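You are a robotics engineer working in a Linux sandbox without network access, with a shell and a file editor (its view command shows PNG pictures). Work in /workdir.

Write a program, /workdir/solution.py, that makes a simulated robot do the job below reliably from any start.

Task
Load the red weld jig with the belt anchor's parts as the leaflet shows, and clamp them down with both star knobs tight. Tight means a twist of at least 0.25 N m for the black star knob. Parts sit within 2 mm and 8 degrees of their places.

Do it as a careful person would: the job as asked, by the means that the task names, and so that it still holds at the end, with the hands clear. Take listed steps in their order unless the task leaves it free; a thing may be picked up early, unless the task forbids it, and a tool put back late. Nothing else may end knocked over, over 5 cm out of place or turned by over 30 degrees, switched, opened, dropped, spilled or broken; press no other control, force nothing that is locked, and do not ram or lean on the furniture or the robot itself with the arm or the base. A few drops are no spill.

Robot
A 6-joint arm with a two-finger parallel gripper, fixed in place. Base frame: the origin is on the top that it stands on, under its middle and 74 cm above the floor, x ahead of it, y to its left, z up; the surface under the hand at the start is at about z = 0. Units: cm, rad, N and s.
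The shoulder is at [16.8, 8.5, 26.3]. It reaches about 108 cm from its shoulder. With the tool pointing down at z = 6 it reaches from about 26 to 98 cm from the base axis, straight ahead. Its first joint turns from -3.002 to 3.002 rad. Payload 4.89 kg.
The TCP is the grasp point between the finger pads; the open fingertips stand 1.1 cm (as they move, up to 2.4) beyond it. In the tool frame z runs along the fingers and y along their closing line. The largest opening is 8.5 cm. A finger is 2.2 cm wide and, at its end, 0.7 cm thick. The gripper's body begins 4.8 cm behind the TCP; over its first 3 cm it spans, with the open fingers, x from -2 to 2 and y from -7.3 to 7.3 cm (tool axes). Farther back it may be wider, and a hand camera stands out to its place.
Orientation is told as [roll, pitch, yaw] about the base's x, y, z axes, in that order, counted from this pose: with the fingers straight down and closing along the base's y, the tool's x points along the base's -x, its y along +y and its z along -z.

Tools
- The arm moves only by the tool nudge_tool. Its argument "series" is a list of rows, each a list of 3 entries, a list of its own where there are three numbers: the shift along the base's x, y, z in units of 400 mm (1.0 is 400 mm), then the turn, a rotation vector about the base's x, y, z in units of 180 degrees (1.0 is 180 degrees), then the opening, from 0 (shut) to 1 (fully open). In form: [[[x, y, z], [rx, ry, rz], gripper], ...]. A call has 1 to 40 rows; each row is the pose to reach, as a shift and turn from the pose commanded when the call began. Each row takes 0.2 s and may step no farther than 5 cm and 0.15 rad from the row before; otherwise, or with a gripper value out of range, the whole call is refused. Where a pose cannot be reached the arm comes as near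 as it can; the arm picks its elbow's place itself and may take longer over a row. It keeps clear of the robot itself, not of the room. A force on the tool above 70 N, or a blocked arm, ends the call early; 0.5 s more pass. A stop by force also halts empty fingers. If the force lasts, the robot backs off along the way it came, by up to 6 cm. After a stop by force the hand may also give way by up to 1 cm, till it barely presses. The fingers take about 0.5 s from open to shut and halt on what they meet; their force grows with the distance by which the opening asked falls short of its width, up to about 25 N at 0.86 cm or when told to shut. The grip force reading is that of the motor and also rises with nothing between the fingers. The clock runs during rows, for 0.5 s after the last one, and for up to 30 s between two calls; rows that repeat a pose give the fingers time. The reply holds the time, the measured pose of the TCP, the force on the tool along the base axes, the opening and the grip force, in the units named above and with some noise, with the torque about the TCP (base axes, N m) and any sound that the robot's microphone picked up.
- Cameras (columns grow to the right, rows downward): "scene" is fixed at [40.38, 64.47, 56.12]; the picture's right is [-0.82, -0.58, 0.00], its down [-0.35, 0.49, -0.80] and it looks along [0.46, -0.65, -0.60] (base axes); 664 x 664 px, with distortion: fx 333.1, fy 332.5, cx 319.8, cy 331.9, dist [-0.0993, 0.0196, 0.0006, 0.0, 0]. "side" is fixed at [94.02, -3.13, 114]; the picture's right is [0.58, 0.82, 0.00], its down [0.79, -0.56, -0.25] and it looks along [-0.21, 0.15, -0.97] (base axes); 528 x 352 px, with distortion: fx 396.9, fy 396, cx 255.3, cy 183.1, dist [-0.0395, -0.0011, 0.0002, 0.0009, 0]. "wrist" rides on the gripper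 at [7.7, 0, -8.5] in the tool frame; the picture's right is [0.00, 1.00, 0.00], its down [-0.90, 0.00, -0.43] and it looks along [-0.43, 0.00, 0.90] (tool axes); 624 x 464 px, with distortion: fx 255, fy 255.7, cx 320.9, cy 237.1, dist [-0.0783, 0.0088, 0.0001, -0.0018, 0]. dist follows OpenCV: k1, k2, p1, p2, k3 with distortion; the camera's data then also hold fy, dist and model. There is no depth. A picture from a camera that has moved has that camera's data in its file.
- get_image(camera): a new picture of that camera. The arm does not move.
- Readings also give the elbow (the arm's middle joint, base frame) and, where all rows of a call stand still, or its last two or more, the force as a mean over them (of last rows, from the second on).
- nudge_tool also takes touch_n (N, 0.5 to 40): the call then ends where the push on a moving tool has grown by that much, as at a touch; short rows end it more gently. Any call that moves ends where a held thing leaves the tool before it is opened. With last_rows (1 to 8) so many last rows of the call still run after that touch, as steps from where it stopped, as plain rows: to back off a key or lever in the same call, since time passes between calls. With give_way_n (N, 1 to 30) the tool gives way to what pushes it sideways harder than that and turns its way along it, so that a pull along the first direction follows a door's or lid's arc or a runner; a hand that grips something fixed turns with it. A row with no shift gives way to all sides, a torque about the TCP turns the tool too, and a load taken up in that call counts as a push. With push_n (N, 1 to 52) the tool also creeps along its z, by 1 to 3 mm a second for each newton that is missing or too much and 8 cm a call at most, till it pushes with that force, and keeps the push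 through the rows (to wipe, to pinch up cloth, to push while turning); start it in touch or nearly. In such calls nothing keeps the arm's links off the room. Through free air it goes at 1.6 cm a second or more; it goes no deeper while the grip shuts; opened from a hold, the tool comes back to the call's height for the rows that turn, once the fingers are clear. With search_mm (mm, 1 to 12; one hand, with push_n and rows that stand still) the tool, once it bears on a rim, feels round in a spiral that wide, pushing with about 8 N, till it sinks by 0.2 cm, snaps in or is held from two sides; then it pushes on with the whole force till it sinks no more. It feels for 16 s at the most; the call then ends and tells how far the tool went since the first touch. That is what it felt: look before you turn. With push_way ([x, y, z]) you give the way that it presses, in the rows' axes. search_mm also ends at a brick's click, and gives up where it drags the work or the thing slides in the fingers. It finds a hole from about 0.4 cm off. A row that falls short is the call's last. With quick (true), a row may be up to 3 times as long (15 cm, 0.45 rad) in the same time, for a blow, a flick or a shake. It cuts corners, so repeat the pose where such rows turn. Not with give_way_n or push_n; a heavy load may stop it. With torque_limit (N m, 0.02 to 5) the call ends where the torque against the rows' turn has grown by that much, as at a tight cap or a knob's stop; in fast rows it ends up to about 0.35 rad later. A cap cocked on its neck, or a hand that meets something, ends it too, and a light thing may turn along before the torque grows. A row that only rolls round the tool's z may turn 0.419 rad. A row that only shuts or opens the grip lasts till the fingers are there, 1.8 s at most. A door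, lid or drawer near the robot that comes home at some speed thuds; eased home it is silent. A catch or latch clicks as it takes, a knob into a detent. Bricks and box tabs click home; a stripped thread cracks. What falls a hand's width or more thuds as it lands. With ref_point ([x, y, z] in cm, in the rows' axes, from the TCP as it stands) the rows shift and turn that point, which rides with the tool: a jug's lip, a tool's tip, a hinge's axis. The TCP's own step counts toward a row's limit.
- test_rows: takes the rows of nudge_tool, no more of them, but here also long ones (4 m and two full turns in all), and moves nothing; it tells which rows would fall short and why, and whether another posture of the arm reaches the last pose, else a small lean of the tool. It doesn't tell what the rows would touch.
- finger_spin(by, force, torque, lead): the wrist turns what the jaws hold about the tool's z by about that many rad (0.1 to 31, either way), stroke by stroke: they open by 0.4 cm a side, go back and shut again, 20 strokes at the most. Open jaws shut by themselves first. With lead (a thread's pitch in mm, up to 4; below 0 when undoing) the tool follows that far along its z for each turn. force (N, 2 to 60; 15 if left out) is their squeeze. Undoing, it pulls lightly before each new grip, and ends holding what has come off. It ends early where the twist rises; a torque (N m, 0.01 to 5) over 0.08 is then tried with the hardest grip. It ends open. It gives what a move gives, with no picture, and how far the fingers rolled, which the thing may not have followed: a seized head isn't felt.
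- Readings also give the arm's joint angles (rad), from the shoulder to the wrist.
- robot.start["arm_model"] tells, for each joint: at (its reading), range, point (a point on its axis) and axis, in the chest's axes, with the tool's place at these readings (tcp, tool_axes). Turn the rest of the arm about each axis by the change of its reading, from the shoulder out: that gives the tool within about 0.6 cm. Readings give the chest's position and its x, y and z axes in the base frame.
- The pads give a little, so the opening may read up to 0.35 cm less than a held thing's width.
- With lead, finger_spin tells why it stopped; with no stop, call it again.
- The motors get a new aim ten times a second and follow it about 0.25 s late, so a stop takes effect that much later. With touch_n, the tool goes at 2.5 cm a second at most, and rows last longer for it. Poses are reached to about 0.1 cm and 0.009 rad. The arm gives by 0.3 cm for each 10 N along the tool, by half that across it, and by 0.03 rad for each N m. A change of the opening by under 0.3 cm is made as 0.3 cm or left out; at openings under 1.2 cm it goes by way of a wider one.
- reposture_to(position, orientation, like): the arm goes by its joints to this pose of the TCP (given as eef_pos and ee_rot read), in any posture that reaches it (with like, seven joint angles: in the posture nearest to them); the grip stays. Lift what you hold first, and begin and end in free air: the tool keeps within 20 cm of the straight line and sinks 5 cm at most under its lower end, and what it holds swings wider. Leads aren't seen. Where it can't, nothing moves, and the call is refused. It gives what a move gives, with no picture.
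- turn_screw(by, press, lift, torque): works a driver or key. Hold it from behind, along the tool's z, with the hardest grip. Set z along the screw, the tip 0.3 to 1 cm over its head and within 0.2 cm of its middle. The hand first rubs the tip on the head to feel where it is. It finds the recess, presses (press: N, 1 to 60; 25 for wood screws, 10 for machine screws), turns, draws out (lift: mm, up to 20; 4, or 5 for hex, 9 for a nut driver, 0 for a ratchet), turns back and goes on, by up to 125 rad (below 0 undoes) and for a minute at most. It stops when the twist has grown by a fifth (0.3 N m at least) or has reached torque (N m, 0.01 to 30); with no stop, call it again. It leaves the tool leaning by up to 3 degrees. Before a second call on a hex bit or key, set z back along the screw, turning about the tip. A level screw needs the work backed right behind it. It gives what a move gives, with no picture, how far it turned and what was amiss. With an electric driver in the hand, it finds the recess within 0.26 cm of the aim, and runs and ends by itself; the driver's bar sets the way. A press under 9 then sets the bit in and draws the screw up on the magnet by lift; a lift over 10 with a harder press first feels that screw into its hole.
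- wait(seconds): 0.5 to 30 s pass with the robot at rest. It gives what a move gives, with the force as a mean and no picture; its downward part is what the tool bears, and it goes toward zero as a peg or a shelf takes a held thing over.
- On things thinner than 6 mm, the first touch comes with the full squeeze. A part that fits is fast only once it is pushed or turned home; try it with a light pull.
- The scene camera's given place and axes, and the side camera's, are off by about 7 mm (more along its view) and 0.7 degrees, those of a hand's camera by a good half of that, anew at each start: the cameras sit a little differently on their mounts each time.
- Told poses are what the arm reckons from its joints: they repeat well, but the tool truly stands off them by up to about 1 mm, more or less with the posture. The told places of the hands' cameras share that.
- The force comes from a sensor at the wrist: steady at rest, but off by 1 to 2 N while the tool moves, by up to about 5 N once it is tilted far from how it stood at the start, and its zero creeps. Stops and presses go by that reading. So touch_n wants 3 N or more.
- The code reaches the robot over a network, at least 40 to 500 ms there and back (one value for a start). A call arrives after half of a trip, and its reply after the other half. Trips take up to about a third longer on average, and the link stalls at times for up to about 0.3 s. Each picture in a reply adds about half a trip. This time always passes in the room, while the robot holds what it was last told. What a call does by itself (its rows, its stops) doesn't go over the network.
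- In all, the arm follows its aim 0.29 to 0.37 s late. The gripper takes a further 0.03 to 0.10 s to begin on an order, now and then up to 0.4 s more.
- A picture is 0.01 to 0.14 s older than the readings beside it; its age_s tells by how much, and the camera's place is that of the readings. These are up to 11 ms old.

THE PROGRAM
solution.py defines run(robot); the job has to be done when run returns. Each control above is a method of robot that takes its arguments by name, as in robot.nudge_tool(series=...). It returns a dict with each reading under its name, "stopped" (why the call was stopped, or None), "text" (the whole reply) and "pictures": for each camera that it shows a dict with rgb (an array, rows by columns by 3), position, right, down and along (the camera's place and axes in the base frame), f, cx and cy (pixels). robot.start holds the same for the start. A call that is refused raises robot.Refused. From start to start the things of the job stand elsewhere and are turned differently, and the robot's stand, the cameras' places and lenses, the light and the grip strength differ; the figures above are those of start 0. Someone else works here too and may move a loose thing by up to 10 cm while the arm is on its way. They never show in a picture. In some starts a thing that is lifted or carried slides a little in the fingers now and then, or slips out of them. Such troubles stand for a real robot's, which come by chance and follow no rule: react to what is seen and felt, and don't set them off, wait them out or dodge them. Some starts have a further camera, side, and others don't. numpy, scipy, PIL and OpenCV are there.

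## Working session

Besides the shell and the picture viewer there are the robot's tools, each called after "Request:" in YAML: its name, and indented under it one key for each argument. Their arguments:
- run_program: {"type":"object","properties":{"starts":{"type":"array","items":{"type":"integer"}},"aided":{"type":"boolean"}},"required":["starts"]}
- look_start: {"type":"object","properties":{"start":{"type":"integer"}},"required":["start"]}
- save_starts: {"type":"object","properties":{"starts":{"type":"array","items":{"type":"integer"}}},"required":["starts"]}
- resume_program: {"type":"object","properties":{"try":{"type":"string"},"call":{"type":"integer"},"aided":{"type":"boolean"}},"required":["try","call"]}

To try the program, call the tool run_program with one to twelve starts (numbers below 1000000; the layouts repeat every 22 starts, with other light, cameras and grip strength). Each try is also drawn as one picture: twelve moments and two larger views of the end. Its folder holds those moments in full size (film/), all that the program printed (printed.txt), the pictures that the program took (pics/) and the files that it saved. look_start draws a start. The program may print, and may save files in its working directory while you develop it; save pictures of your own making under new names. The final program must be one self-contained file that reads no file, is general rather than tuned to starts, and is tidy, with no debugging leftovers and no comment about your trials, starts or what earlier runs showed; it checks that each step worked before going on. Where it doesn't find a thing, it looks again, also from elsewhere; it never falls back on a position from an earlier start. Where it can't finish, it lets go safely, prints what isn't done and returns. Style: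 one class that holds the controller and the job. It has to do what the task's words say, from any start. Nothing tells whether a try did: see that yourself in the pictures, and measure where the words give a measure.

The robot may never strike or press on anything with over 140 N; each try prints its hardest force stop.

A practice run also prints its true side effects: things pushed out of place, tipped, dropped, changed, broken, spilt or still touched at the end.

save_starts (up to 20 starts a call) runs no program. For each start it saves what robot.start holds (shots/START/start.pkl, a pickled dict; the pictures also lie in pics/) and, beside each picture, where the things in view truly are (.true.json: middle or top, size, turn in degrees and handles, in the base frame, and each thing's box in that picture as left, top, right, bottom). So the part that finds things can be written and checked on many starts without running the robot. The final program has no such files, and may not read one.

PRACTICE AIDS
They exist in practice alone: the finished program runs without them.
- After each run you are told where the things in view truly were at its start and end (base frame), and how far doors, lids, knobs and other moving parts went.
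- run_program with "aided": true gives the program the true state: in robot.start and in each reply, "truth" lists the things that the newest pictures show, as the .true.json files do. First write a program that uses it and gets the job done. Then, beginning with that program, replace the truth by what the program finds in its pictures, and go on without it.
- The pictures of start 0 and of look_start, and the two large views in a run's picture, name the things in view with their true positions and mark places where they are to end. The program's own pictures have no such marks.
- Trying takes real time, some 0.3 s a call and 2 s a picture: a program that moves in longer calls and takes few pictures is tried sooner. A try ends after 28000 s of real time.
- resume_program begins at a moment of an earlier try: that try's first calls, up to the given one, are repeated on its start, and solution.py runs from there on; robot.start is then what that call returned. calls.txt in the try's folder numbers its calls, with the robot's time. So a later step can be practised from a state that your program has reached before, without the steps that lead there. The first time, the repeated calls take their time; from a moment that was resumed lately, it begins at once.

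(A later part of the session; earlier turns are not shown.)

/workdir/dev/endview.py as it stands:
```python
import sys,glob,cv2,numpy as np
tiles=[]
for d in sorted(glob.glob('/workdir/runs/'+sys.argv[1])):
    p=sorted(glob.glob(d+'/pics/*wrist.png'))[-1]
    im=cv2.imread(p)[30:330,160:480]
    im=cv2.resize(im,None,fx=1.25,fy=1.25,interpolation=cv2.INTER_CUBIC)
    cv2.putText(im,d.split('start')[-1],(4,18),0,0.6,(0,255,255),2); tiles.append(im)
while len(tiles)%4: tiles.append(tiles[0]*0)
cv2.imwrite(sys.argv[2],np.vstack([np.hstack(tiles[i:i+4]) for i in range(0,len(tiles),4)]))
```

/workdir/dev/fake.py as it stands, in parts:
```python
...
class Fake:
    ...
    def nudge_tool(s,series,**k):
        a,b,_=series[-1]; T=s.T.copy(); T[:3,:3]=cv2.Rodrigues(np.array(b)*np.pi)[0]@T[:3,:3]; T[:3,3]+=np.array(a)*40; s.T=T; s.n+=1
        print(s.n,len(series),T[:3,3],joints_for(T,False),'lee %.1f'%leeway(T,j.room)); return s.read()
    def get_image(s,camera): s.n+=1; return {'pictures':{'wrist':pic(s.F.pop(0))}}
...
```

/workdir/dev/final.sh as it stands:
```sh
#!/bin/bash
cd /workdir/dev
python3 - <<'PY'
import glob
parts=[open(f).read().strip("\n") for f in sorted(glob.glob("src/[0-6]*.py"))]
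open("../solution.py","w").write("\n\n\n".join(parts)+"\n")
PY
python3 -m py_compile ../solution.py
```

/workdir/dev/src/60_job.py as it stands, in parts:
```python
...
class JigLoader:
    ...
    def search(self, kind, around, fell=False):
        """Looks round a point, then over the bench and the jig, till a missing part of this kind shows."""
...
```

```bash
cd /workdir; python3 dev/endview.py '046_*' v/end046.png; grep -n "finger_spin" runs/046_start151/calls.txt; sed -n 335,400p runs/046_start151/calls.txt | tr '\n' ';'; echo; ls runs/046_start151/pics | grep png | tail -22 | tr '\n' ' '; echo; f=$(ls shots/*/pics/*wrist.true.json pics/*wrist*.true.json 2>/dev/null | head -1); echo $f; head -c 700 $f; echo; cat dev/src/90_debug.py
```

```text
319:319 812.1 s finger_spin
320:320 876.5 s finger_spin
321:321 913.0 s finger_spin
381:381 1114.9 s finger_spin
382:382 1181.6 s finger_spin
383:383 1242.2 s finger_spin
335 941.8 s nudge_tool;336 944.0 s nudge_tool;337 946.2 s nudge_tool;338 946.4 s get_image;339 950.0 s nudge_tool;340 950.2 s get_image;341 954.3 s nudge_tool;342 954.5 s get_image;343 956.3 s nudge_tool;344 959.9 s nudge_tool;345 961.8 s nudge_tool;346 962.9 s nudge_tool;347 965.6 s nudge_tool;348 968.4 s nudge_tool;349 968.5 s get_image;350 970.3 s nudge_tool;351 971.9 s nudge_tool;352 974.0 s nudge_tool;353 977.0 s nudge_tool;354 979.0 s nudge_tool;355 983.2 s nudge_tool;356 985.5 s nudge_tool;357 988.5 s nudge_tool;358 990.5 s nudge_tool;359 994.7 s nudge_tool;360 997.2 s nudge_tool;361 1000.2 s nudge_tool;362 1002.2 s nudge_tool;363 1006.4 s nudge_tool;364 1008.8 s nudge_tool;365 1011.8 s nudge_tool;366 1013.8 s nudge_tool;367 1018.0 s nudge_tool;368 1020.5 s nudge_tool;369 1023.5 s nudge_tool;370 1025.5 s nudge_tool;371 1029.7 s nudge_tool;372 1032.0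 s nudge_tool;373 1035.0 s nudge_tool;374 1037.1 s nudge_tool;375 1041.3 s nudge_tool;376 1043.7 s nudge_tool;377 1046.8 s nudge_tool;378 1048.4 s nudge_tool;379 1050.1 s nudge_tool;380 1051.1 s nudge_tool;381 1114.9 s finger_spin;382 1181.6 s finger_spin;383 1242.2 s finger_spin;384 1243.4 s nudge_tool;385 1245.7 s nudge_tool;386 1245.9 s get_image;387 1249.9 s nudge_tool;388 1250.1 s get_image;389 1257.6 s nudge_tool;390 1260.8 s nudge_tool;391 1262.4 s nudge_tool;392 1263.6 s nudge_tool;393 1272.0 s nudge_tool;394 1274.0 s nudge_tool;395 1276.1 s nudge_tool;396 1280.4 s nudge_tool;397 1280.6 s get_image;398 1283.7 s nudge_tool;399 1284.0 s get_image;
300_wrist.png 302_wrist.png 310_wrist.png 315_wrist.png 317_wrist.png 324_wrist.png 330_wrist.png 332_wrist.png 344_wrist.png 347_wrist.png 349_wrist.png 356_wrist.png 371_wrist.png 373_wrist.png 386_wrist.png 388_wrist.png 390_wrist.png 397_wrist.png 439_wrist.png 441_wrist.png 450_wrist.png 452_wrist.png 
shots/0/pics/000_wrist.true.json
{"time_s": 0.0, "things": [{"name": "long channel", "centre": [76.2, 7.5, 1.4], "size": [26.0, 5.6, 2.8], "yaw": 43.0, "tilt": 0, "foot_top_z": [0.0, 2.8], "box": [399, 310, 406, 326]}, {"name": "deep doubler", "centre": [40.2, 10.6, 2.1], "size": [10.0, 5.0, 4.3], "yaw": 37.0, "tilt": 0, "foot_top_z": [0.0, 4.2], "box": [477, 148, 539, 221]}, {"name": "shallow closing plate", "centre": [75.6, 55.5, 0.7], "size": [10.0, 5.0, 1.5], "yaw": 85.0, "tilt": 0, "foot_top_z": [0.0, 1.5], "box": [596, 316, 642, 340]}, {"name": "copper backing block", "centre": [48.5, 8.0, 0.7], "size": [6.2, 4.4, 1.4], "yaw": 38.0, "tilt": 0, "foot_top_z": [0.0, 1.4], "box": [457, 207, 495, 249]}, {"name": "black bul


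import sys, pickle, time, traceback, copy
np.set_printoptions(precision=2, suppress=True, linewidth=200)
LOG = open('log.txt', 'w'); T0 = time.time(); CALLS = [0]; NV = [0]; LEANT = []; ME = []; TRUTH = []; SETBACKS = []; DROPS = {}; TOPPLE = []
def log(*a):
    print('[%d t%.0f r%.0f]' % (CALLS[0], ME[0].reading.get('t', 0) if ME else 0, time.time() - T0), *a, file=LOG, flush=True)
def six(T): return '%s %s' % (T[:3, 3].round(2), (rotation_vector(T) * 57.3).round(1))
class Spy:
    def __init__(s, r): s.r = r; s.start = r.start; s.Refused = r.Refused
    def __getattr__(s, n):
        def f(**k):
            CALLS[0] += 1; o = getattr(s.r, n)(**k)
            if o.get('truth'): TRUTH[:] = o['truth']
            if 'leant' in o['text'] and not LEANT: LEANT.append(1); log('  ! LEANT', o['text'].replace('\n', ' '))
            if n != 'get_image' and (o['stopped'] or n != 'nudge_tool' or 'reach' in o['text'] or 'sound' in o['text'].lower() or 'heard' in o['text']):
                log('  !', n, ' '.join(l for l in o['text'].split('\n') if not l.startswith(('joint', 'elbow', 'chest', 't:', 'ee_rot'))).replace('the force on the tool changed by as much as was asked; the commanded pose now lies on the row\'s line, as far along as the tool got', 'TOUCH').replace('; the commanded pose is now the measured one', '')[:600])
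            elif n == 'nudge_tool' and 'touch_n' in k: log('  guarded end F', o['ft_force'], 'gap', o['finger_gap'])
            return o
        return f
def wrapf(name, show):
    f = globals()[name]
    def g(*a, **k):
        o = f(*a, **k); show(o, *a, **k); return o
    globals()[name] = g
def overlay(view, items, name):
    im = np.clip(view.tones * 150, 0, 255).astype(np.uint8); im = cv2.resize(im, None, fx=2, fy=2, interpolation=cv2.INTER_CUBIC)
    for body, rel, col in items:
        for q in project(view, apply(rel, body.points[visible_edges(view, body, rel)[0]])): cv2.circle(im, tuple(np.rint(q * 2 + .5).astype(int)), 1, col, -1)
    cv2.imwrite('o%03d_%s.jpg' % (NV[0], name), im[..., ::-1])
def s_hold(o, view, mount, grip):
    log('  hold', grip.kind, 'sup %.2f' % o[1], 'd', (o[0] - grip.hold)[:3, 3], (rotation_vector(o[0] @ inv(grip.hold)) * 57.3).round(1), 'gap', view.gap)
    overlay(view, [(SHAPES[grip.kind], inv(mount) @ o[0], (255, 0, 0))], 'hold')
wrapf('fit_hold', s_hold)
def s_seat(o, view, kind, place, covers):
    x, sup = o; log('  seat', kind, x[:3], 'yaw %.1f sup %.2f' % (57.3 * x[3], sup))
    overlay(view, [(SHAPES[kind], inv(view.camera) @ pose(*x[:3]) @ place @ pose(yaw=x[3]), (255, 0, 0))], 'seat')
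wrapf('fit_seat', s_seat)
wrapf('find_parts', lambda o, views, wanted, known, toppled: log('  find', wanted if len(wanted) < 6 else len(wanted), '->', [(p.kind, p.place[:2, 3].round(1).tolist(), round(float(p.merit), 2), *([] if p.place[2, 2] > .9 else ['DOWN', (-p.place[2, :3]).round(1).tolist()])) for p in o]))
def s_ex(o, views, taken, kind, place):
    if traceback.extract_stack()[-3].name not in ('find_parts', '<listcomp>'):
        log('  seen', kind, o and ('%.2f' % o.merit, (o.place - place)[:2, 3], round(57.3 * yaw_of(o.place @ inv(place)), 1)))
        if o: overlay(views[0], [(SHAPES[kind], inv(views[0].camera) @ o.place, (255, 0, 0))], 'seen')
wrapf('examine', s_ex)
def s_fallen(o, views, kind, spot, covers):
    J = inv(ME[0].jig); c = SHAPES[kind].corners; mid = apply(J @ o[0], (c.max(0) + c.min(0)) / 2)
    log('  fallen', kind, 'views', len(views), 'merit %.2f' % o[1], 'mid', mid, 'down', -o[0][2, :3], 'perched', is_perched(kind, o[0]), 'truth', [apply(J, t['centre']) for t in TRUTH if 'centre' in t and norm((apply(J, t['centre']) - mid)[:2]) < 3])
    for i, v in enumerate(views): overlay(v, [(SHAPES[kind], inv(v.camera) @ o[0], (255, 0, 0))], 'fall%d' % i)
wrapf('find_fallen', s_fallen)
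class Debug(JigLoader):
    def state(s): return {k: v for k, v in s.__dict__.items() if k not in ('robot', 'reading')}
    def look(s):
        if s.held and len(s.loaded) in DROPS:
            s.follow(straight(s.tool, shifted(s.tool, s.jig[:3, :3] @ DROPS.pop(len(s.loaded))), 0.5))
            held, s.held = s.held, None; s.set_gap(min(held.width + 1, FULL_GAP)); s.follow([s.tool] * 3); s.set_gap(0.0); s.held = held; s.lose()
        v = JigLoader.look(s); NV[0] = CALLS[0]
        pickle.dump(dict(tool=v.tool, mount=s.mount, gap=v.gap, hold=s.held and s.held.hold, held=s.held and s.held.kind, loose=[(p.kind, p.place) for p in s.loose], loaded=[(p.kind, p.place) for p in s.loaded]), open('v%03d.pkl' % NV[0], 'wb')); return v
    def persist(s, step, *a):
        if step == s.load:
            n = len(s.loaded); pickle.dump(s.state(), open('st%02d_c%d.pkl' % (n, CALLS[0]), 'wb'))
            if n == 0: pickle.dump(dict(jig=s.jig, leaflet=s.leaflet, parts=[(p.kind, p.place) for p in s.loose]), open('world.pkl', 'wb'))
            log('LOAD', n, a[0])
        def logged(*a):
            try: return step(*a)
            except Exception as e:
                log(' SETBACK' if isinstance(e, Setback) else ' TROUBLE', repr(e))
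                SETBACKS.append(len(s.loaded))
                if SETBACKS.count(len(s.loaded)) > 8 or CALLS[0] > 800: raise SystemExit('debug abort')
                if isinstance(e, Setback): pickle.dump(s.state(), open('st%02d_c%d.pkl' % (len(s.loaded), CALLS[0]), 'wb'))
                raise
        return JigLoader.persist(s, logged, *a)
    def insert(s, target):
        if len(s.loaded) not in TOPPLE: return JigLoader.insert(s, target)
        TOPPLE.remove(len(s.loaded)); g = s.held; rng = np.random.default_rng(int(abs(s.jig[0, 3]) * 1e4) + len(s.loaded))
        for tool in islice(parking_spots(g, s.tool[:3, 3], s.jig, s.room, s.things()), 40):
            part = shifted(tool, UP * rng.uniform(9, 12)) @ g.hold
            turn = [rng.choice([-1, 1]) * rng.uniform(0.7, 1.15), rng.uniform(-0.3, 0.3), 0]
            goal = part @ twist([0, 0, 0, *turn]) @ inv(g.hold)
            if is_free(goal, FULL_GAP, s.room, s.things(), g, 2.0) and route(s.tool, goal, g.width, s.room, s.things(), g): break
        log(' TOPPLE', g.kind, np.round(turn, 2)); s.travel(goal)
        s.held = None; s.set_gap(FULL_GAP); s.follow([s.tool] * 3); s.set_gap(0.0); s.held = g; s.lose()
    def survey(s):
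        if not RESUME: JigLoader.survey(s)
    def pick(s, part, grip):
        T = part.place @ inv(grip.hold)
        log(' pick', part.kind, part.place[:2, 3], 'lean %.0f w %.1f skew %.1f gap %.1f cost %.1f lee %.1f' % (57.3 * np.arccos(min(1, -T[2, 2])), grip.width, grip.skew, grip.lift.gap, grip.cost, leeway(T, s.room)), 'direct' if grip.direct else 'park')
        o = JigLoader.pick(s, part, grip); log(' picked gap', s.reading['finger_gap'], 'F', s.reading['ft_force']); return o
    def follow(s, path, aim=None, **guard):
        ok = JigLoader.follow(s, path, aim, **guard)
        if not ok and not s.reading['stopped']: log('  ! SHORT by', (s.tool - path[-1])[:3, 3], 'F', s.reading['ft_force'], s.reading['text'].replace('\n', ' ')[-200:])
        return ok
    def set_gap(s, gap):
        if s.gap == 0 and sys._getframe(1).f_code.co_name == 'pick': log('  reopen from gap', s.reading['finger_gap']); s.robot.get_image(camera='wrist')
        return JigLoader.set_gap(s, gap)
    def sight_jig(s, view):
        j = JigLoader.sight_jig(s, view); log('  jig', six(inv(s.jig) @ j)); return j
    def lose(s):
        log(' SLIP', s.held.kind, 'in jig', (inv(s.jig) @ s.tool)[:3, 3]); return JigLoader.lose(s)
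    def catch_thread(s, path, w):
        c = CALLS[0]; o = JigLoader.catch_thread(s, path, w); log('  lower', o, 'calls', (CALLS[0] - c) // 4, 'left %.2f' % ((s.tool - path[-1])[2, 3] - .12), 'aside', inv(s.jig)[:2, :3] @ (s.tool - path[-1])[:3, 3]); return o
    def lower(s, path, w):
        c = CALLS[0]; o = JigLoader.lower(s, path, w); log('  lower', o, 'calls', CALLS[0] - c, 'left %.2f' % ((s.tool - path[-1])[2, 3] - .12), 'aside', inv(s.jig)[:2, :3] @ (s.tool - path[-1])[:3, 3]); return o
    def sight_leaflet(s):
        a = s.leaflet; JigLoader.sight_leaflet(s); log('  leaflet in jig', six(inv(s.jig) @ s.leaflet), 'vs expected', six(inv(a) @ s.leaflet))
    def park(s, target=None):
        log(' park'); return JigLoader.park(s, target)
    def let_go(s, gap):
        if s.held: log('  let go at', six(inv(s.jig) @ s.tool @ s.held.hold), 'F', s.reading['ft_force'], 'gap %.1f' % gap)
        return JigLoader.let_go(s, gap)
def run(robot):
    spy = Spy(robot)
    if RESUME and 'wrist' not in robot.start.get('pictures', {}): spy.start = dict(robot.start, pictures=robot.get_image(camera='wrist')['pictures'])
    j = Debug(spy); ME.append(j)
    try:
        if RESUME:
            j.__dict__.update(pickle.load(open(RESUME, 'rb'))); j.room = make_room(j.jig, j.leaflet); CALLS[0] = int(RESUME.split('_c')[-1][:-4])
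            full = list(PLAN); n = len(j.loaded)
            class Rest(list):
                def __iter__(s): return iter(full if sys._getframe(1).f_code.co_name != 'work' else full[n:])
            globals()['PLAN'] = Rest(full)
        j.work()
    except BaseException:
        log(traceback.format_exc()); print(traceback.format_exc().strip().split('\n')[-1])
    log('END')
```

View /workdir/v/end046.png

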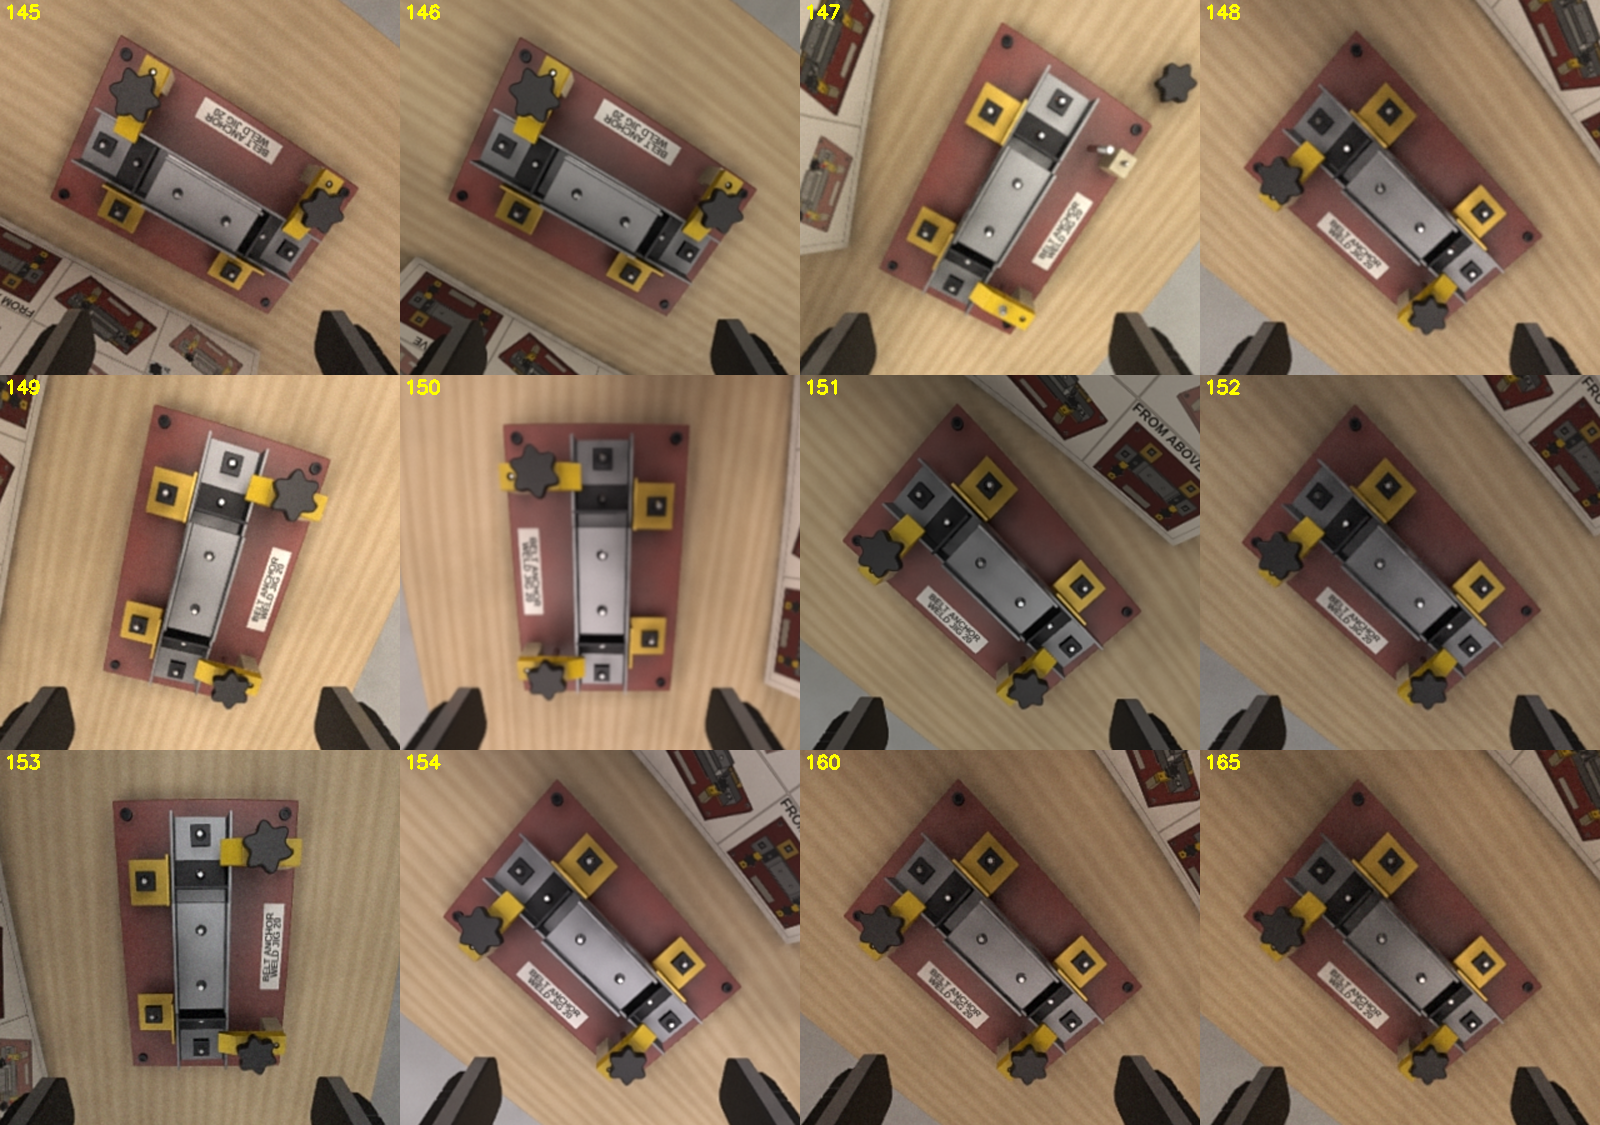

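```bash
cd /workdir; cp solution.py dev/final_046.py; cat > dev/probe_truth.py <<'EOF'
def run(robot):
    seen = {}
    for cam in ("wrist", "scene"):
        for t in robot.get_image(camera=cam).get("truth", []):
            seen[(t["name"], str(t.get("centre")))] = t
    for t in seen.values():
        if any(k in t["name"] for k in ("channel", "plate", "doubler", "strap", "block", "knob", "jig")):
            print({k: v for k, v in t.items() if k not in ("box", "size")})
EOF
cp dev/probe_truth.py solution.py; sed -n 270,334p runs/046_start151/calls.txt | tr '\n' ';'
```

```text
270 653.4 s nudge_tool;271 655.6 s nudge_tool;272 655.8 s get_image;273 659.4 s nudge_tool;274 659.6 s get_image;275 661.4 s nudge_tool;276 665.0 s nudge_tool;277 666.2 s nudge_tool;278 667.4 s nudge_tool;279 669.8 s nudge_tool;280 672.6 s nudge_tool;281 672.8 s get_image;282 674.3 s nudge_tool;283 680.1 s nudge_tool;284 681.3 s nudge_tool;285 683.5 s nudge_tool;286 683.6 s get_image;287 689.5 s nudge_tool;288 689.7 s get_image;289 691.5 s nudge_tool;290 695.1 s nudge_tool;291 697.0 s nudge_tool;292 698.3 s nudge_tool;293 700.9 s nudge_tool;294 703.4 s nudge_tool;295 704.9 s nudge_tool;296 708.6 s nudge_tool;297 709.9 s nudge_tool;298 712.1 s nudge_tool;299 714.4 s nudge_tool;300 714.5 s get_image;301 718.1 s nudge_tool;302 718.3 s get_image;303 722.1 s nudge_tool;304 722.3 s get_image;305 724.1 s nudge_tool;306 727.7 s nudge_tool;307 729.5 s nudge_tool;308 730.7 s nudge_tool;309 733.4 s nudge_tool;310 736.2 s nudge_tool;311 736.4 s get_image;312 737.8 s nudge_tool;313 739.4 s nudge_tool;314 741.8 s nudge_tool;315 744.8 s nudge_tool;316 746.4 s nudge_tool;317 747.6 s nudge_tool;318 748.6 s nudge_tool;319 812.1 s finger_spin;320 876.5 s finger_spin;321 913.0 s finger_spin;322 914.2 s nudge_tool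;323 916.5 s nudge_tool;324 916.6 s get_image;325 921.6 s nudge_tool;326 921.8 s get_image;327 923.6 s nudge_tool;328 927.2 s nudge_tool;329 928.6 s nudge_tool;330 929.9 s nudge_tool;331 932.3 s nudge_tool;332 935.4 s nudge_tool;333 936.8 s nudge_tool;334 940.6 s nudge_tool;
```

Request:
resume_program:
  try: "046_start151"
  call: 318
  aided: true

```text
start 151: the program ran to its end; ended at 749 s after 2 calls; force stops 0; side effects: none; picture: runs/047_start151/film.png
truly, at the start (base frame, cm): long channel middle [73.4, 5.4, 1.4], turned 48.0 degrees; deep doubler middle [48.6, -14.3, 2.1], turned -111.0 degrees; shallow closing plate middle [76.3, 45.5, 0.8], turned 176.0 degrees; copper backing block middle [45.0, -1.5, 0.7], turned -38.0 degrees; black bulkhead middle [41.6, -23.0, 2.0], turned -14.0 degrees; gold angle bracket middle [31.3, -15.0, 2.0], turned -62.0 degrees; crush tube middle [59.5, -3.1, 2.0], turned 49.0 degrees; square weld nut middle [60.0, -10.8, 0.5], turned -151.0 degrees; square weld nut middle [41.2, -5.9, 0.5], turned 160.0 degrees; yellow strap clamp middle [55.8, -6.0, 0.7], turned -135.0 degrees; copper backing block middle [99.3, 32.0, 0.7], turned -159.0 degrees; black bulkhead middle [70.5, 59.9, 2.0], turned -29.0 degrees; gold angle bracket middle [85.8, 36.9, 2.0], turned -121.0 degrees; crush tube middle [69.5, 34.9, 2.0], turned 70.0 degrees; square weld nut middle [93.1, 38.3, 0.5], turned -18.0 degrees; square weld nut middle [97.9, 40.3, 0.5], turned -56.0 degrees
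truly, at the end (base frame, cm): long channel middle [60.4, 17.4, 4.4], turned 45.0 degrees; deep doubler middle [60.4, 17.3, 5.4], turned -135.0 degrees; shallow closing plate middle [60.4, 17.3, 8.3], turned 45.0 degrees; copper backing block middle [53.7, 10.7, 2.3], turned -135.0 degrees; black bulkhead middle [55.0, 11.9, 5.3], turned -45.0 degrees; gold angle bracket middle [61.8, 25.8, 5.0], turned -135.0 degrees; crush tube middle [58.6, 15.5, 5.5], turned 96.0 degrees; square weld nut middle [68.3, 25.3, 3.7], turned -135.0 degrees; square weld nut middle [52.5, 9.4, 3.7], turned 135.0 degrees; yellow strap clamp middle [57.6, 6.8, 6.5], turned 45.0 degrees; copper backing block middle [67.0, 24.0, 2.3], turned 45.0 degrees; black bulkhead middle [65.7, 22.7, 5.3], turned 135.0 degrees; gold angle bracket middle [51.9, 15.9, 5.0], turned -135.0 degrees; crush tube middle [62.2, 19.2, 5.5], turned 111.0 degrees; square weld nut middle [51.6, 16.1, 3.7], turned -45.0 degrees; square weld nut middle [61.5, 26.0, 3.7], turned -135.0 degrees
{'name': 'long channel', 'centre': [60.4, 17.4, 4.4], 'yaw': 45.0, 'tilt': 0, 'foot_top_z': [3.0, 5.8]}
{'name': 'deep doubler', 'centre': [60.4, 17.3, 5.4], 'yaw': -135.0, 'tilt': 0, 'foot_top_z': [3.3, 7.5]}
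{'name': 'shallow closing plate', 'centre': [60.4, 17.3, 8.3], 'yaw': 45.0, 'tilt': 0, 'foot_top_z': [7.5, 9.0]}
{'name': 'copper backing block', 'centre': [53.7, 10.7, 2.3], 'yaw': -135.0, 'tilt': 0, 'foot_top_z': [1.6, 3.0]}
{'name': 'yellow strap clamp', 'centre': [57.6, 6.8, 6.5], 'yaw': 45.0, 'tilt': 0, 'foot_top_z': [5.8, 7.2]}
{'name': 'copper backing block', 'centre': [67.0, 24.0, 2.3], 'yaw': 45.0, 'tilt': 0, 'foot_top_z': [1.6, 3.0]}
```

Request:
resume_program:
  try: "046_start151"
  call: 380
  aided: true

```text
start 151: the program ran to its end; ended at 1043 s after 2 calls; force stops 0; side effects: none; picture: runs/048_start151/film.png
truly, at the start (base frame, cm): long channel middle [73.4, 5.4, 1.4], turned 48.0 degrees; deep doubler middle [48.6, -14.3, 2.1], turned -111.0 degrees; shallow closing plate middle [76.3, 45.5, 0.8], turned 176.0 degrees; copper backing block middle [45.0, -1.5, 0.7], turned -38.0 degrees; black bulkhead middle [41.6, -23.0, 2.0], turned -14.0 degrees; gold angle bracket middle [31.3, -15.0, 2.0], turned -62.0 degrees; crush tube middle [59.5, -3.1, 2.0], turned 49.0 degrees; square weld nut middle [60.0, -10.8, 0.5], turned -151.0 degrees; square weld nut middle [41.2, -5.9, 0.5], turned 160.0 degrees; yellow strap clamp middle [55.8, -6.0, 0.7], turned -135.0 degrees; copper backing block middle [99.3, 32.0, 0.7], turned -159.0 degrees; black bulkhead middle [70.5, 59.9, 2.0], turned -29.0 degrees; gold angle bracket middle [85.8, 36.9, 2.0], turned -121.0 degrees; crush tube middle [69.5, 34.9, 2.0], turned 70.0 degrees; square weld nut middle [93.1, 38.3, 0.5], turned -18.0 degrees; square weld nut middle [97.9, 40.3, 0.5], turned -56.0 degrees
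truly, at the end (base frame, cm): long channel middle [60.4, 17.4, 4.4], turned 45.0 degrees; deep doubler middle [60.4, 17.3, 5.4], turned -135.0 degrees; shallow closing plate middle [60.4, 17.3, 8.3], turned 45.0 degrees; copper backing block middle [53.7, 10.7, 2.3], turned -135.0 degrees; black bulkhead middle [55.0, 11.9, 5.3], turned -45.0 degrees; gold angle bracket middle [61.8, 25.8, 5.0], turned -135.0 degrees; square weld nut middle [68.3, 25.3, 3.8], turned -135.0 degrees; square weld nut middle [52.5, 9.4, 3.7], turned 135.0 degrees; yellow strap clamp middle [57.6, 6.8, 6.5], turned 45.0 degrees; black bulkhead middle [65.7, 22.7, 5.3], turned 135.0 degrees; gold angle bracket middle [51.9, 15.9, 5.0], turned -135.0 degrees; crush tube middle [62.2, 19.1, 5.5], turned 111.0 degrees; square weld nut middle [51.6, 16.1, 3.7], turned -45.0 degrees; square weld nut middle [61.5, 26.0, 3.7], turned -135.0 degrees; yellow strap clamp middle [70.9, 20.1, 6.5], turned 45.0 degrees; black star knob middle [57.6, 6.8, 8.5], turned -130.0 degrees
{'name': 'long channel', 'centre': [60.4, 17.4, 4.4], 'yaw': 45.0, 'tilt': 1, 'foot_top_z': [3.0, 5.9]}
{'name': 'deep doubler', 'centre': [60.4, 17.3, 5.4], 'yaw': -135.0, 'tilt': 1, 'foot_top_z': [3.2, 7.6]}
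{'name': 'shallow closing plate', 'centre': [60.4, 17.3, 8.3], 'yaw': 45.0, 'tilt': 1, 'foot_top_z': [7.5, 9.1]}
{'name': 'copper backing block', 'centre': [53.7, 10.7, 2.3], 'yaw': -135.0, 'tilt': 0, 'foot_top_z': [1.6, 3.0]}
{'name': 'yellow strap clamp', 'centre': [57.6, 6.8, 6.5], 'yaw': 45.0, 'tilt': 1, 'foot_top_z': [5.8, 7.2]}
{'name': 'yellow strap clamp', 'centre': [70.9, 20.1, 6.5], 'yaw': 45.0, 'tilt': 0, 'foot_top_z': [5.8, 7.2]}
{'name': 'black star knob', 'centre': [57.6, 6.8, 8.5], 'yaw': -130.0, 'tilt': 0, 'foot_top_z': [7.2, 9.8]}
```

Request:
resume_program:
  try: "046_start151"
  call: 399
  aided: true

```text
start 151: the program ran to its end; ended at 1250 s after 2 calls; force stops 0; side effects: none; picture: runs/049_start151/film.png
truly, at the start (base frame, cm): long channel middle [73.4, 5.4, 1.4], turned 48.0 degrees; deep doubler middle [48.6, -14.3, 2.1], turned -111.0 degrees; shallow closing plate middle [76.3, 45.5, 0.8], turned 176.0 degrees; copper backing block middle [45.0, -1.5, 0.7], turned -38.0 degrees; black bulkhead middle [41.6, -23.0, 2.0], turned -14.0 degrees; gold angle bracket middle [31.3, -15.0, 2.0], turned -62.0 degrees; crush tube middle [59.5, -3.1, 2.0], turned 49.0 degrees; square weld nut middle [60.0, -10.8, 0.5], turned -151.0 degrees; square weld nut middle [41.2, -5.9, 0.5], turned 160.0 degrees; yellow strap clamp middle [55.8, -6.0, 0.7], turned -135.0 degrees; copper backing block middle [99.3, 32.0, 0.7], turned -159.0 degrees; black bulkhead middle [70.5, 59.9, 2.0], turned -29.0 degrees; gold angle bracket middle [85.8, 36.9, 2.0], turned -121.0 degrees; crush tube middle [69.5, 34.9, 2.0], turned 70.0 degrees; square weld nut middle [93.1, 38.3, 0.5], turned -18.0 degrees; square weld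 nut middle [97.9, 40.3, 0.5], turned -56.0 degrees
truly, at the end (base frame, cm): long channel middle [60.4, 17.3, 4.5], turned 45.0 degrees; deep doubler middle [60.4, 17.3, 5.5], turned -135.0 degrees; shallow closing plate middle [60.4, 17.3, 8.4], turned 45.0 degrees; copper backing block middle [53.7, 10.7, 2.3], turned -135.0 degrees; black bulkhead middle [55.1, 11.9, 5.3], turned -45.0 degrees; gold angle bracket middle [61.8, 25.8, 5.0], turned -135.0 degrees; square weld nut middle [68.4, 25.3, 3.8], turned -135.0 degrees; square weld nut middle [52.5, 9.4, 3.8], turned 135.0 degrees; yellow strap clamp middle [57.6, 6.8, 6.5], turned 45.0 degrees; black bulkhead middle [65.8, 22.7, 5.3], turned 135.0 degrees; gold angle bracket middle [51.9, 15.9, 5.0], turned -135.0 degrees; square weld nut middle [51.6, 16.1, 3.7], turned -45.0 degrees; square weld nut middle [61.5, 26.0, 3.7], turned -135.0 degrees; yellow strap clamp middle [70.9, 20.1, 6.5], turned 45.0 degrees; black star knob middle [57.6, 6.8, 8.5], turned -130.0 degrees; black star knob middle [70.9, 20.1, 8.5], turned 98.0 degrees
{'name': 'long channel', 'centre': [60.4, 17.3, 4.5], 'yaw': 45.0, 'tilt': 2, 'foot_top_z': [3.0, 6.0]}
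{'name': 'deep doubler', 'centre': [60.4, 17.3, 5.5], 'yaw': -135.0, 'tilt': 2, 'foot_top_z': [3.2, 7.7]}
{'name': 'shallow closing plate', 'centre': [60.4, 17.3, 8.4], 'yaw': 45.0, 'tilt': 2, 'foot_top_z': [7.5, 9.2]}
{'name': 'copper backing block', 'centre': [53.7, 10.7, 2.3], 'yaw': -135.0, 'tilt': 0, 'foot_top_z': [1.6, 3.0]}
{'name': 'yellow strap clamp', 'centre': [57.6, 6.8, 6.5], 'yaw': 45.0, 'tilt': 1, 'foot_top_z': [5.8, 7.2]}
{'name': 'yellow strap clamp', 'centre': [70.9, 20.1, 6.5], 'yaw': 45.0, 'tilt': 1, 'foot_top_z': [5.8, 7.2]}
{'name': 'black star knob', 'centre': [57.6, 6.8, 8.5], 'yaw': -130.0, 'tilt': 0, 'foot_top_z': [7.2, 9.8]}
{'name': 'black star knob', 'centre': [70.9, 20.1, 8.5], 'yaw': 98.0, 'tilt': 0, 'foot_top_z': [7.2, 9.8]}
```

```bash
cd /workdir; ./dev/final.sh; cmp solution.py dev/final_046.py && echo restored; grep -h "finger_spin" runs/043_start102/log.txt | cut -c1-700; echo; for d in runs/04[1-6]_*; do awk -v d=$d '{t=$2; if($4=="finger_spin") s=s" "int(t-p); p=t} END{if(s)print substr(d,6), s}' $d/calls.txt; done | column -c 200
```

```text
restored
[327 t745 r1071]   ! finger_spin eef_pos: [69.44, -9.0, 10.95] ft_force: [0.7, -0.2, -0.6] mean force: [0.43, -0.02, -0.49] ft_torque: [0.02, 0.11, -0.03] finger_gap: 5.53 finger_force: 0.1 fingers rolled: 17.104 strokes: 6
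[328 t811 r1141]   ! finger_spin eef_pos: [69.42, -9.03, 10.82] ft_force: [0.1, -0.7, -1.0] mean force: [-0.11, -0.4, -1.07] ft_torque: [0.1, 0.02, -0.03] finger_gap: 5.53 finger_force: 0.2 fingers rolled: 15.708 strokes: 6
[329 t876 r1202]   ! finger_spin eef_pos: [69.44, -9.05, 10.79] ft_force: [0.4, 0.0, -1.0] mean force: [0.58, 0.11, -0.76] ft_torque: [0.0, 0.05, -0.05] finger_gap: 5.53 finger_force: 0.2 fingers rolled: 3.979 strokes: 4 stopped: the twist at the wrist rose to the torque asked for
[349 t952 r1326]   ! finger_spin eef_pos: [50.57, -9.03, 10.72] ft_force: [0.3, -0.3, -1.0] mean force: [0.36, -0.27, -0.92] ft_torque: [0.04, 0.02, -0.05] finger_gap: 5.49 finger_force: 0.0 fingers rolled: 17.279 strokes: 7
[350 t1018 r1396]   ! finger_spin eef_pos: [50.59, -9.01, 10.45] ft_force: [0.6, -0.1, -0.9] mean force: [0.67, -0.23, -1.08] ft_torque: [0.03, 0.08, -0.03] finger_gap: 5.49 finger_force: 0.0 fingers rolled: 15.708 strokes: 6
[351 t1081 r1467]   ! finger_spin eef_pos: [50.59, -9.05, 10.39] ft_force: [0.6, 0.1, -0.8] mean force: [0.54, 0.05, -0.78] ft_torque: [-0.01, 0.07, -0.05] finger_gap: 5.49 finger_force: 0.1 fingers rolled: 3.526 strokes: 4 stopped: the twist at the wrist rose to the torque asked for
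bash: column: command not found
```

```bash
cd /workdir; python3 - <<'EOF'
import glob,re
for d in sorted(glob.glob('runs/0[34]*/log.txt')):
    L=[l for l in open(d) if 'finger_spin' in l]
    if not L or not d[5:8] in ('038','041','042','043'): continue
    out=[];cur=[]
    for l in L:
        m=re.search(r'rolled: (\S+) strokes: (\d+)',l); cur.append((float(m[1]),int(m[2])))
        if 'rose to' in l: out.append('%.1f(%.1f/%d)'%(sum(c[0] for c in cur),*cur[-1])); cur=[]
    print(d[5:-8],*out)
EOF
grep -l "finger_spin" runs/0[0-2]*/log.txt runs/0[0-2]*/printed.txt 2>/dev/null | head -20; cat dev/probe_tail.py | head -40; grep -n "TIGHT" dev/src_ctx*/60_job.py | head -20
```

```text
038_start60 36.9(4.4/4) 36.5(4.4/4)
038_start70 36.7(4.4/4) 36.7(4.4/4)
038_start73 36.5(4.4/4) 37.0(4.0/4)
038_start75 36.7(4.5/4) 36.6(4.5/4)
038_start76 36.8(4.4/4) 36.6(4.5/4)
038_start77 36.7(4.4/4) 36.6(4.5/4)
038_start78 36.7(4.4/4) 36.5(4.4/4)
038_start79 36.7(3.9/4) 37.0(4.0/4)
038_start80 36.8(4.0/4) 36.5(3.5/4)
038_start81 36.7(4.4/4) 36.5(4.4/4)
038_start82 36.9(4.4/4) 36.6(4.5/4)
041_start74 36.7(4.4/4) 36.5(4.4/4)
041_start83 36.8(4.5/4) 36.8(4.5/4)
041_start84 36.5(4.4/4) 36.5(3.5/4)
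041_start85 36.8(4.4/4) 36.9(4.8/4)
041_start86 36.9(4.4/4) 36.6(4.5/4)
041_start87 36.7(4.5/4) 36.7(4.6/4)
041_start88 36.7(4.5/4) 36.6(4.5/4)
041_start89 36.9(4.4/4) 36.6(4.5/4)
041_start90 36.7(4.4/4) 36.7(4.4/4)
041_start91 36.7(4.4/4) 36.5(4.4/4)
041_start92 36.7(4.4/4) 36.8(4.5/4)
041_start998 36.7(4.4/4)
042_start100 36.7(4.4/4) 36.5(4.4/4)
042_start101 36.8(3.9/4) 36.6(3.6/4)
042_start107 37.0(4.5/4) 36.6(4.5/4)
042_start108 36.9(4.4/4) 36.5(4.4/4)
042_start93 36.7(4.4/4) 36.7(4.4/4)
042_start94 36.6(4.3/4) 36.9(4.8/4)
042_start95 36.7(4.5/4) 37.0(4.0/4)
042_start96 36.7(4.4/4) 36.5(4.4/4)
042_start97 36.7(4.4/4) 36.6(4.5/4)
042_start98 36.9(4.4/4) 36.5(4.4/4)
042_start99 36.7(4.4/4) 36.6(4.5/4)
043_start102 36.8(4.0/4) 36.5(3.5/4)
043_start103 36.7(4.4/4) 36.5(4.4/4)
043_start104 36.9(4.5/4) 36.6(4.5/4)
043_start105 36.7(4.5/4) 36.8(4.5/4)
043_start106 36.7(4.6/4) 36.5(3.5/4)
043_start109 36.7(4.4/4) 36.5(4.4/4)
043_start111 36.9(4.4/4) 36.5(4.4/4)
043_start112 36.8(4.5/4) 36.8(4.5/4)
043_start113 36.7(4.4/4) 36.5(4.4/4)
043_start114 36.7(4.4/4) 36.7(4.4/4)
043_start120 36.8(4.4/4) 36.5(4.4/4)
043_start132 36.7(4.4/4) 36.5(4.4/4)
runs/010_start1/log.txt
runs/013_start13/log.txt
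runs/017_start14/log.txt
runs/017_start15/log.txt
runs/017_start16/log.txt
runs/017_start17/log.txt
runs/019_start15/log.txt
runs/020_start18/log.txt
runs/027_start40/log.txt

def run(robot):
    import pickle
    j = JigLoader(robot); j.persist(j.survey); out = []
    for eye, at in (((-45, 12, 22), (-15, 13, 12)), ((-38, 28, 30), (-10, 16, 12)), ((-8, 30, 46), (0, 18, 15)), ((10, 22, 44), (15, 17, 20)), ((42, 22, 30), (15, 14, 12)), ((42, 8, 28), (15, 13, 12))):
        eye, at = apply(j.leaflet, eye), apply(j.leaflet, at); z = unit(at - eye); done = False
        for roll in (0, np.pi, 0.8, -0.8, 1.6, -1.6, 2.4, -2.4):
            x = unit(np.cross(z, UP)); C = np.eye(4); C[:3] = np.column_stack([x, np.cross(z, x), z, eye]); T = C @ pose(yaw=roll) @ inv(j.mount)
            if is_free(T, FULL_GAP, j.room, j.things(), margin=1.6):
                try: j.travel(T)
                except Setback: continue
                out.append((robot.get_image(camera='wrist')['pictures']['wrist'], j.tool)); done = True; break
        print(done)
    pickle.dump((j.leaflet, j.mount, j.jig, out), open('probe.pkl', 'wb'))
dev/src_ctx10/60_job.py:12:PITCH, TIGHT = 0.125, 0.5
dev/src_ctx10/60_job.py:441:            self.reading = self.robot.finger_spin(by=25, lead=10 * PITCH, torque=TIGHT)
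dev/src_ctx11/60_job.py:12:PITCH, TIGHT = 0.125, 0.5
dev/src_ctx11/60_job.py:456:            self.reading = self.robot.finger_spin(by=25, lead=10 * PITCH, torque=TIGHT)
dev/src_ctx3/60_job.py:9:THREAD, PITCH, TIGHT = 0.77, 0.125, 0.5
dev/src_ctx3/60_job.py:344:            self.reading = self.robot.finger_spin(by=25, lead=10 * PITCH, torque=TIGHT)
dev/src_ctx4/60_job.py:12:PITCH, TIGHT = 0.125, 0.5
dev/src_ctx4/60_job.py:332:            self.reading = self.robot.finger_spin(by=25, lead=10 * PITCH, torque=TIGHT)
dev/src_ctx5/60_job.py:12:PITCH, TIGHT = 0.125, 0.5
dev/src_ctx5/60_job.py:389:            self.reading = self.robot.finger_spin(by=25, lead=10 * PITCH, torque=TIGHT)
dev/src_ctx6/60_job.py:12:PITCH, TIGHT = 0.125, 0.5
dev/src_ctx6/60_job.py:438:            self.reading = self.robot.finger_spin(by=25, lead=10 * PITCH, torque=TIGHT)
dev/src_ctx8/60_job.py:12:PITCH, TIGHT = 0.125, 0.5
dev/src_ctx8/60_job.py:429:            self.reading = self.robot.finger_spin(by=25, lead=10 * PITCH, torque=TIGHT)
dev/src_ctx9/60_job.py:12:PITCH, TIGHT = 0.125, 0.5
dev/src_ctx9/60_job.py:431:            self.reading = self.robot.finger_spin(by=25, lead=10 * PITCH, torque=TIGHT)
```

```bash
cd /workdir; cat > solution.py <<'EOF'
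def show(robot, tag):
    seen = {}
    for cam in ("wrist", "scene"):
        for t in robot.get_image(camera=cam).get("truth", []):
            seen[(t["name"], str(t.get("centre")))] = t
    print(tag, [(t["name"][-7:], t["centre"][::2], t["yaw"], t["tilt"], t["foot_top_z"][1]) for t in seen.values()
                if any(k in t["name"] for k in ("channel", "plate", "knob"))])
def run(robot):
    show(robot, "before")
    for torque in (0.08, 0.2, 0.3, 0.4, 0.5, 0.7):
        r = robot.finger_spin(by=25, lead=1.25, torque=torque)
        print(torque, "t", r["t"], r["ee_rot"], r["ft_torque"], " ".join(r["text"].split("\n")[-3:])[-130:])
        show(robot, "  ")
EOF
```

```text
(no output)
```

Request:
resume_program:
  try: "046_start151"
  call: 382
  aided: true

```text
start 151: the program ran to its end; ended at 1275 s after 20 calls; force stops 0; side effects: none; picture: runs/050_start151/film.png
truly, at the start (base frame, cm): long channel middle [73.4, 5.4, 1.4], turned 48.0 degrees; deep doubler middle [48.6, -14.3, 2.1], turned -111.0 degrees; shallow closing plate middle [76.3, 45.5, 0.8], turned 176.0 degrees; copper backing block middle [45.0, -1.5, 0.7], turned -38.0 degrees; black bulkhead middle [41.6, -23.0, 2.0], turned -14.0 degrees; gold angle bracket middle [31.3, -15.0, 2.0], turned -62.0 degrees; crush tube middle [59.5, -3.1, 2.0], turned 49.0 degrees; square weld nut middle [60.0, -10.8, 0.5], turned -151.0 degrees; square weld nut middle [41.2, -5.9, 0.5], turned 160.0 degrees; yellow strap clamp middle [55.8, -6.0, 0.7], turned -135.0 degrees; copper backing block middle [99.3, 32.0, 0.7], turned -159.0 degrees; black bulkhead middle [70.5, 59.9, 2.0], turned -29.0 degrees; gold angle bracket middle [85.8, 36.9, 2.0], turned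 -121.0 degrees; crush tube middle [69.5, 34.9, 2.0], turned 70.0 degrees; square weld nut middle [93.1, 38.3, 0.5], turned -18.0 degrees; square weld nut middle [97.9, 40.3, 0.5], turned -56.0 degrees
truly, at the end (base frame, cm): long channel middle [60.5, 17.3, 4.6], turned 45.0 degrees; deep doubler middle [60.5, 17.2, 5.6], turned -135.0 degrees; shallow closing plate middle [60.5, 17.3, 8.6], turned 45.0 degrees; copper backing block middle [53.7, 10.7, 2.3], turned -135.0 degrees; black bulkhead middle [55.2, 11.8, 5.5], turned -46.0 degrees; gold angle bracket middle [61.8, 25.8, 5.0], turned -135.0 degrees; square weld nut middle [68.4, 25.3, 4.0], turned -135.0 degrees; square weld nut middle [52.5, 9.4, 4.0], turned 135.0 degrees; yellow strap clamp middle [57.6, 6.9, 6.5], turned 45.0 degrees; black bulkhead middle [65.9, 22.5, 5.5], turned 135.0 degrees; gold angle bracket middle [51.9, 15.9, 5.0], turned -135.0 degrees; crush tube middle [62.2, 19.2, 5.8], turned 111.0 degrees; square weld nut middle [51.6, 16.1, 3.7], turned -45.0 degrees; square weld nut middle [61.5, 26.0, 3.7], turned -135.0 degrees; yellow strap clamp middle [70.9, 20.1, 6.5], turned 45.0 degrees; black star knob middle [57.7, 6.8, 8.5], turned -129.0 degrees
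before [('channel', [60.4, 4.4], 45.0, 1, 5.9), ('g plate', [60.4, 8.3], 45.0, 1, 9.1), ('ar knob', [57.6, 8.5], -130.0, 0, 9.8)]
0.08 t 1207.9 [0.004, -0.005, 0.41] [0.01, 0.05, 0.01] fingers rolled: 3.962 strokes: 4 stopped: the twist at the wrist rose to the torque asked for
   [('channel', [60.4, 4.4], 45.0, 1, 5.9), ('g plate', [60.4, 8.3], 45.0, 1, 9.1), ('ar knob', [57.6, 8.5], -130.0, 0, 9.8), ('ar knob', [70.9, 8.5], 144.0, 0, 9.8)]
0.2 t 1220.9 [0.003, -0.005, 0.127] [0.01, -0.02, 0.02] fingers rolled: 0.14 strokes: 2 stopped: the twist at the wrist rose to the torque asked for
   [('channel', [60.4, 4.5], 45.0, 2, 6.0), ('g plate', [60.4, 8.3], 45.0, 2, 9.2), ('ar knob', [57.6, 8.5], -130.0, 0, 9.8), ('ar knob', [70.9, 8.5], 127.0, 0, 9.8)]
0.3 t 1234.3 [0.003, -0.007, -0.119] [0.03, 0.05, 0.0] fingers rolled: 0.0 strokes: 2 stopped: the twist at the wrist rose to the torque asked for
   [('channel', [60.5, 4.5], 45.0, 3, 6.1), ('g plate', [60.4, 8.4], 45.0, 2, 9.2), ('ar knob', [57.7, 8.5], -129.0, 0, 9.8), ('ar knob', [70.9, 8.5], 112.0, 0, 9.8)]
0.4 t 1247.6 [0.002, -0.007, -0.311] [0.03, 0.02, 0.01] fingers rolled: 0.0 strokes: 2 stopped: the twist at the wrist rose to the torque asked for
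   [('channel', [60.5, 4.5], 45.0, 4, 6.1), ('g plate', [60.5, 8.5], 45.0, 3, 9.3), ('ar knob', [57.7, 8.5], -129.0, 0, 9.8), ('ar knob', [70.9, 8.5], 100.0, 0, 9.8)]
0.5 t 1261.1 [0.0, -0.007, -0.477] [0.08, -0.04, 0.01] fingers rolled: 0.0 strokes: 2 stopped: the twist at the wrist rose to the torque asked for
   [('channel', [60.5, 4.6], 45.0, 5, 6.2), ('g plate', [60.5, 8.5], 45.0, 3, 9.4), ('ar knob', [57.7, 8.5], -129.0, 0, 9.8), ('ar knob', [70.9, 8.5], 91.0, 0, 9.8)]
0.7 t 1274.7 [0.0, -0.007, -0.829] [0.0, 0.04, 0.01] fingers rolled: 0.122 strokes: 2 stopped: the twist at the wrist rose to the torque asked for
   [('channel', [60.5, 4.6], 45.0, 6, 6.3), ('g plate', [60.5, 8.6], 45.0, 4, 9.5), ('ar knob', [57.7, 8.5], -129.0, 0, 9.8)]
```

```bash
cd /workdir; cat > solution.py <<'EOF'
import numpy as np
def show(robot, tag):
    seen = {}
    for cam in ("wrist", "scene"):
        for t in robot.get_image(camera=cam).get("truth", []):
            seen[(t["name"], str(t.get("centre")))] = t
    print(tag, [(t["name"][-4:], t["centre"][2], t["yaw"], t["tilt"], t["foot_top_z"][1]) for t in seen.values()
                if any(k in t["name"] for k in ("channel", "plate")) or ("knob" in t["name"] and t["centre"][0] > 65)])
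def run(robot):
    r = robot.finger_spin(by=25, lead=1.25, torque=0.35)
    print("t", r["t"], r["ee_rot"], r["ft_torque"], " ".join(r["text"].split("\n")[-3:])[-130:])
    show(robot, "0.35")
    for _ in range(3):
        r = robot.wait(seconds=30); show(robot, "wait")
    print("zero", r["ft_torque"])
    r = robot.nudge_tool(series=[[[0, 0, 0], [0, 0, 0], 0]] * 4); print("shut", r["finger_gap"], r["ft_torque"], r["ee_rot"][2])
    for k in range(14):
        r = robot.nudge_tool(series=[[[0, 0, 0], [0, 0, -0.01 * (i + 1) / np.pi], 0] for i in range(4)])
        show(robot, "yaw %.1f Tz %.2f" % (np.degrees(r["ee_rot"][2]), r["ft_torque"][2]))
EOF
```

```text
(no output)
```

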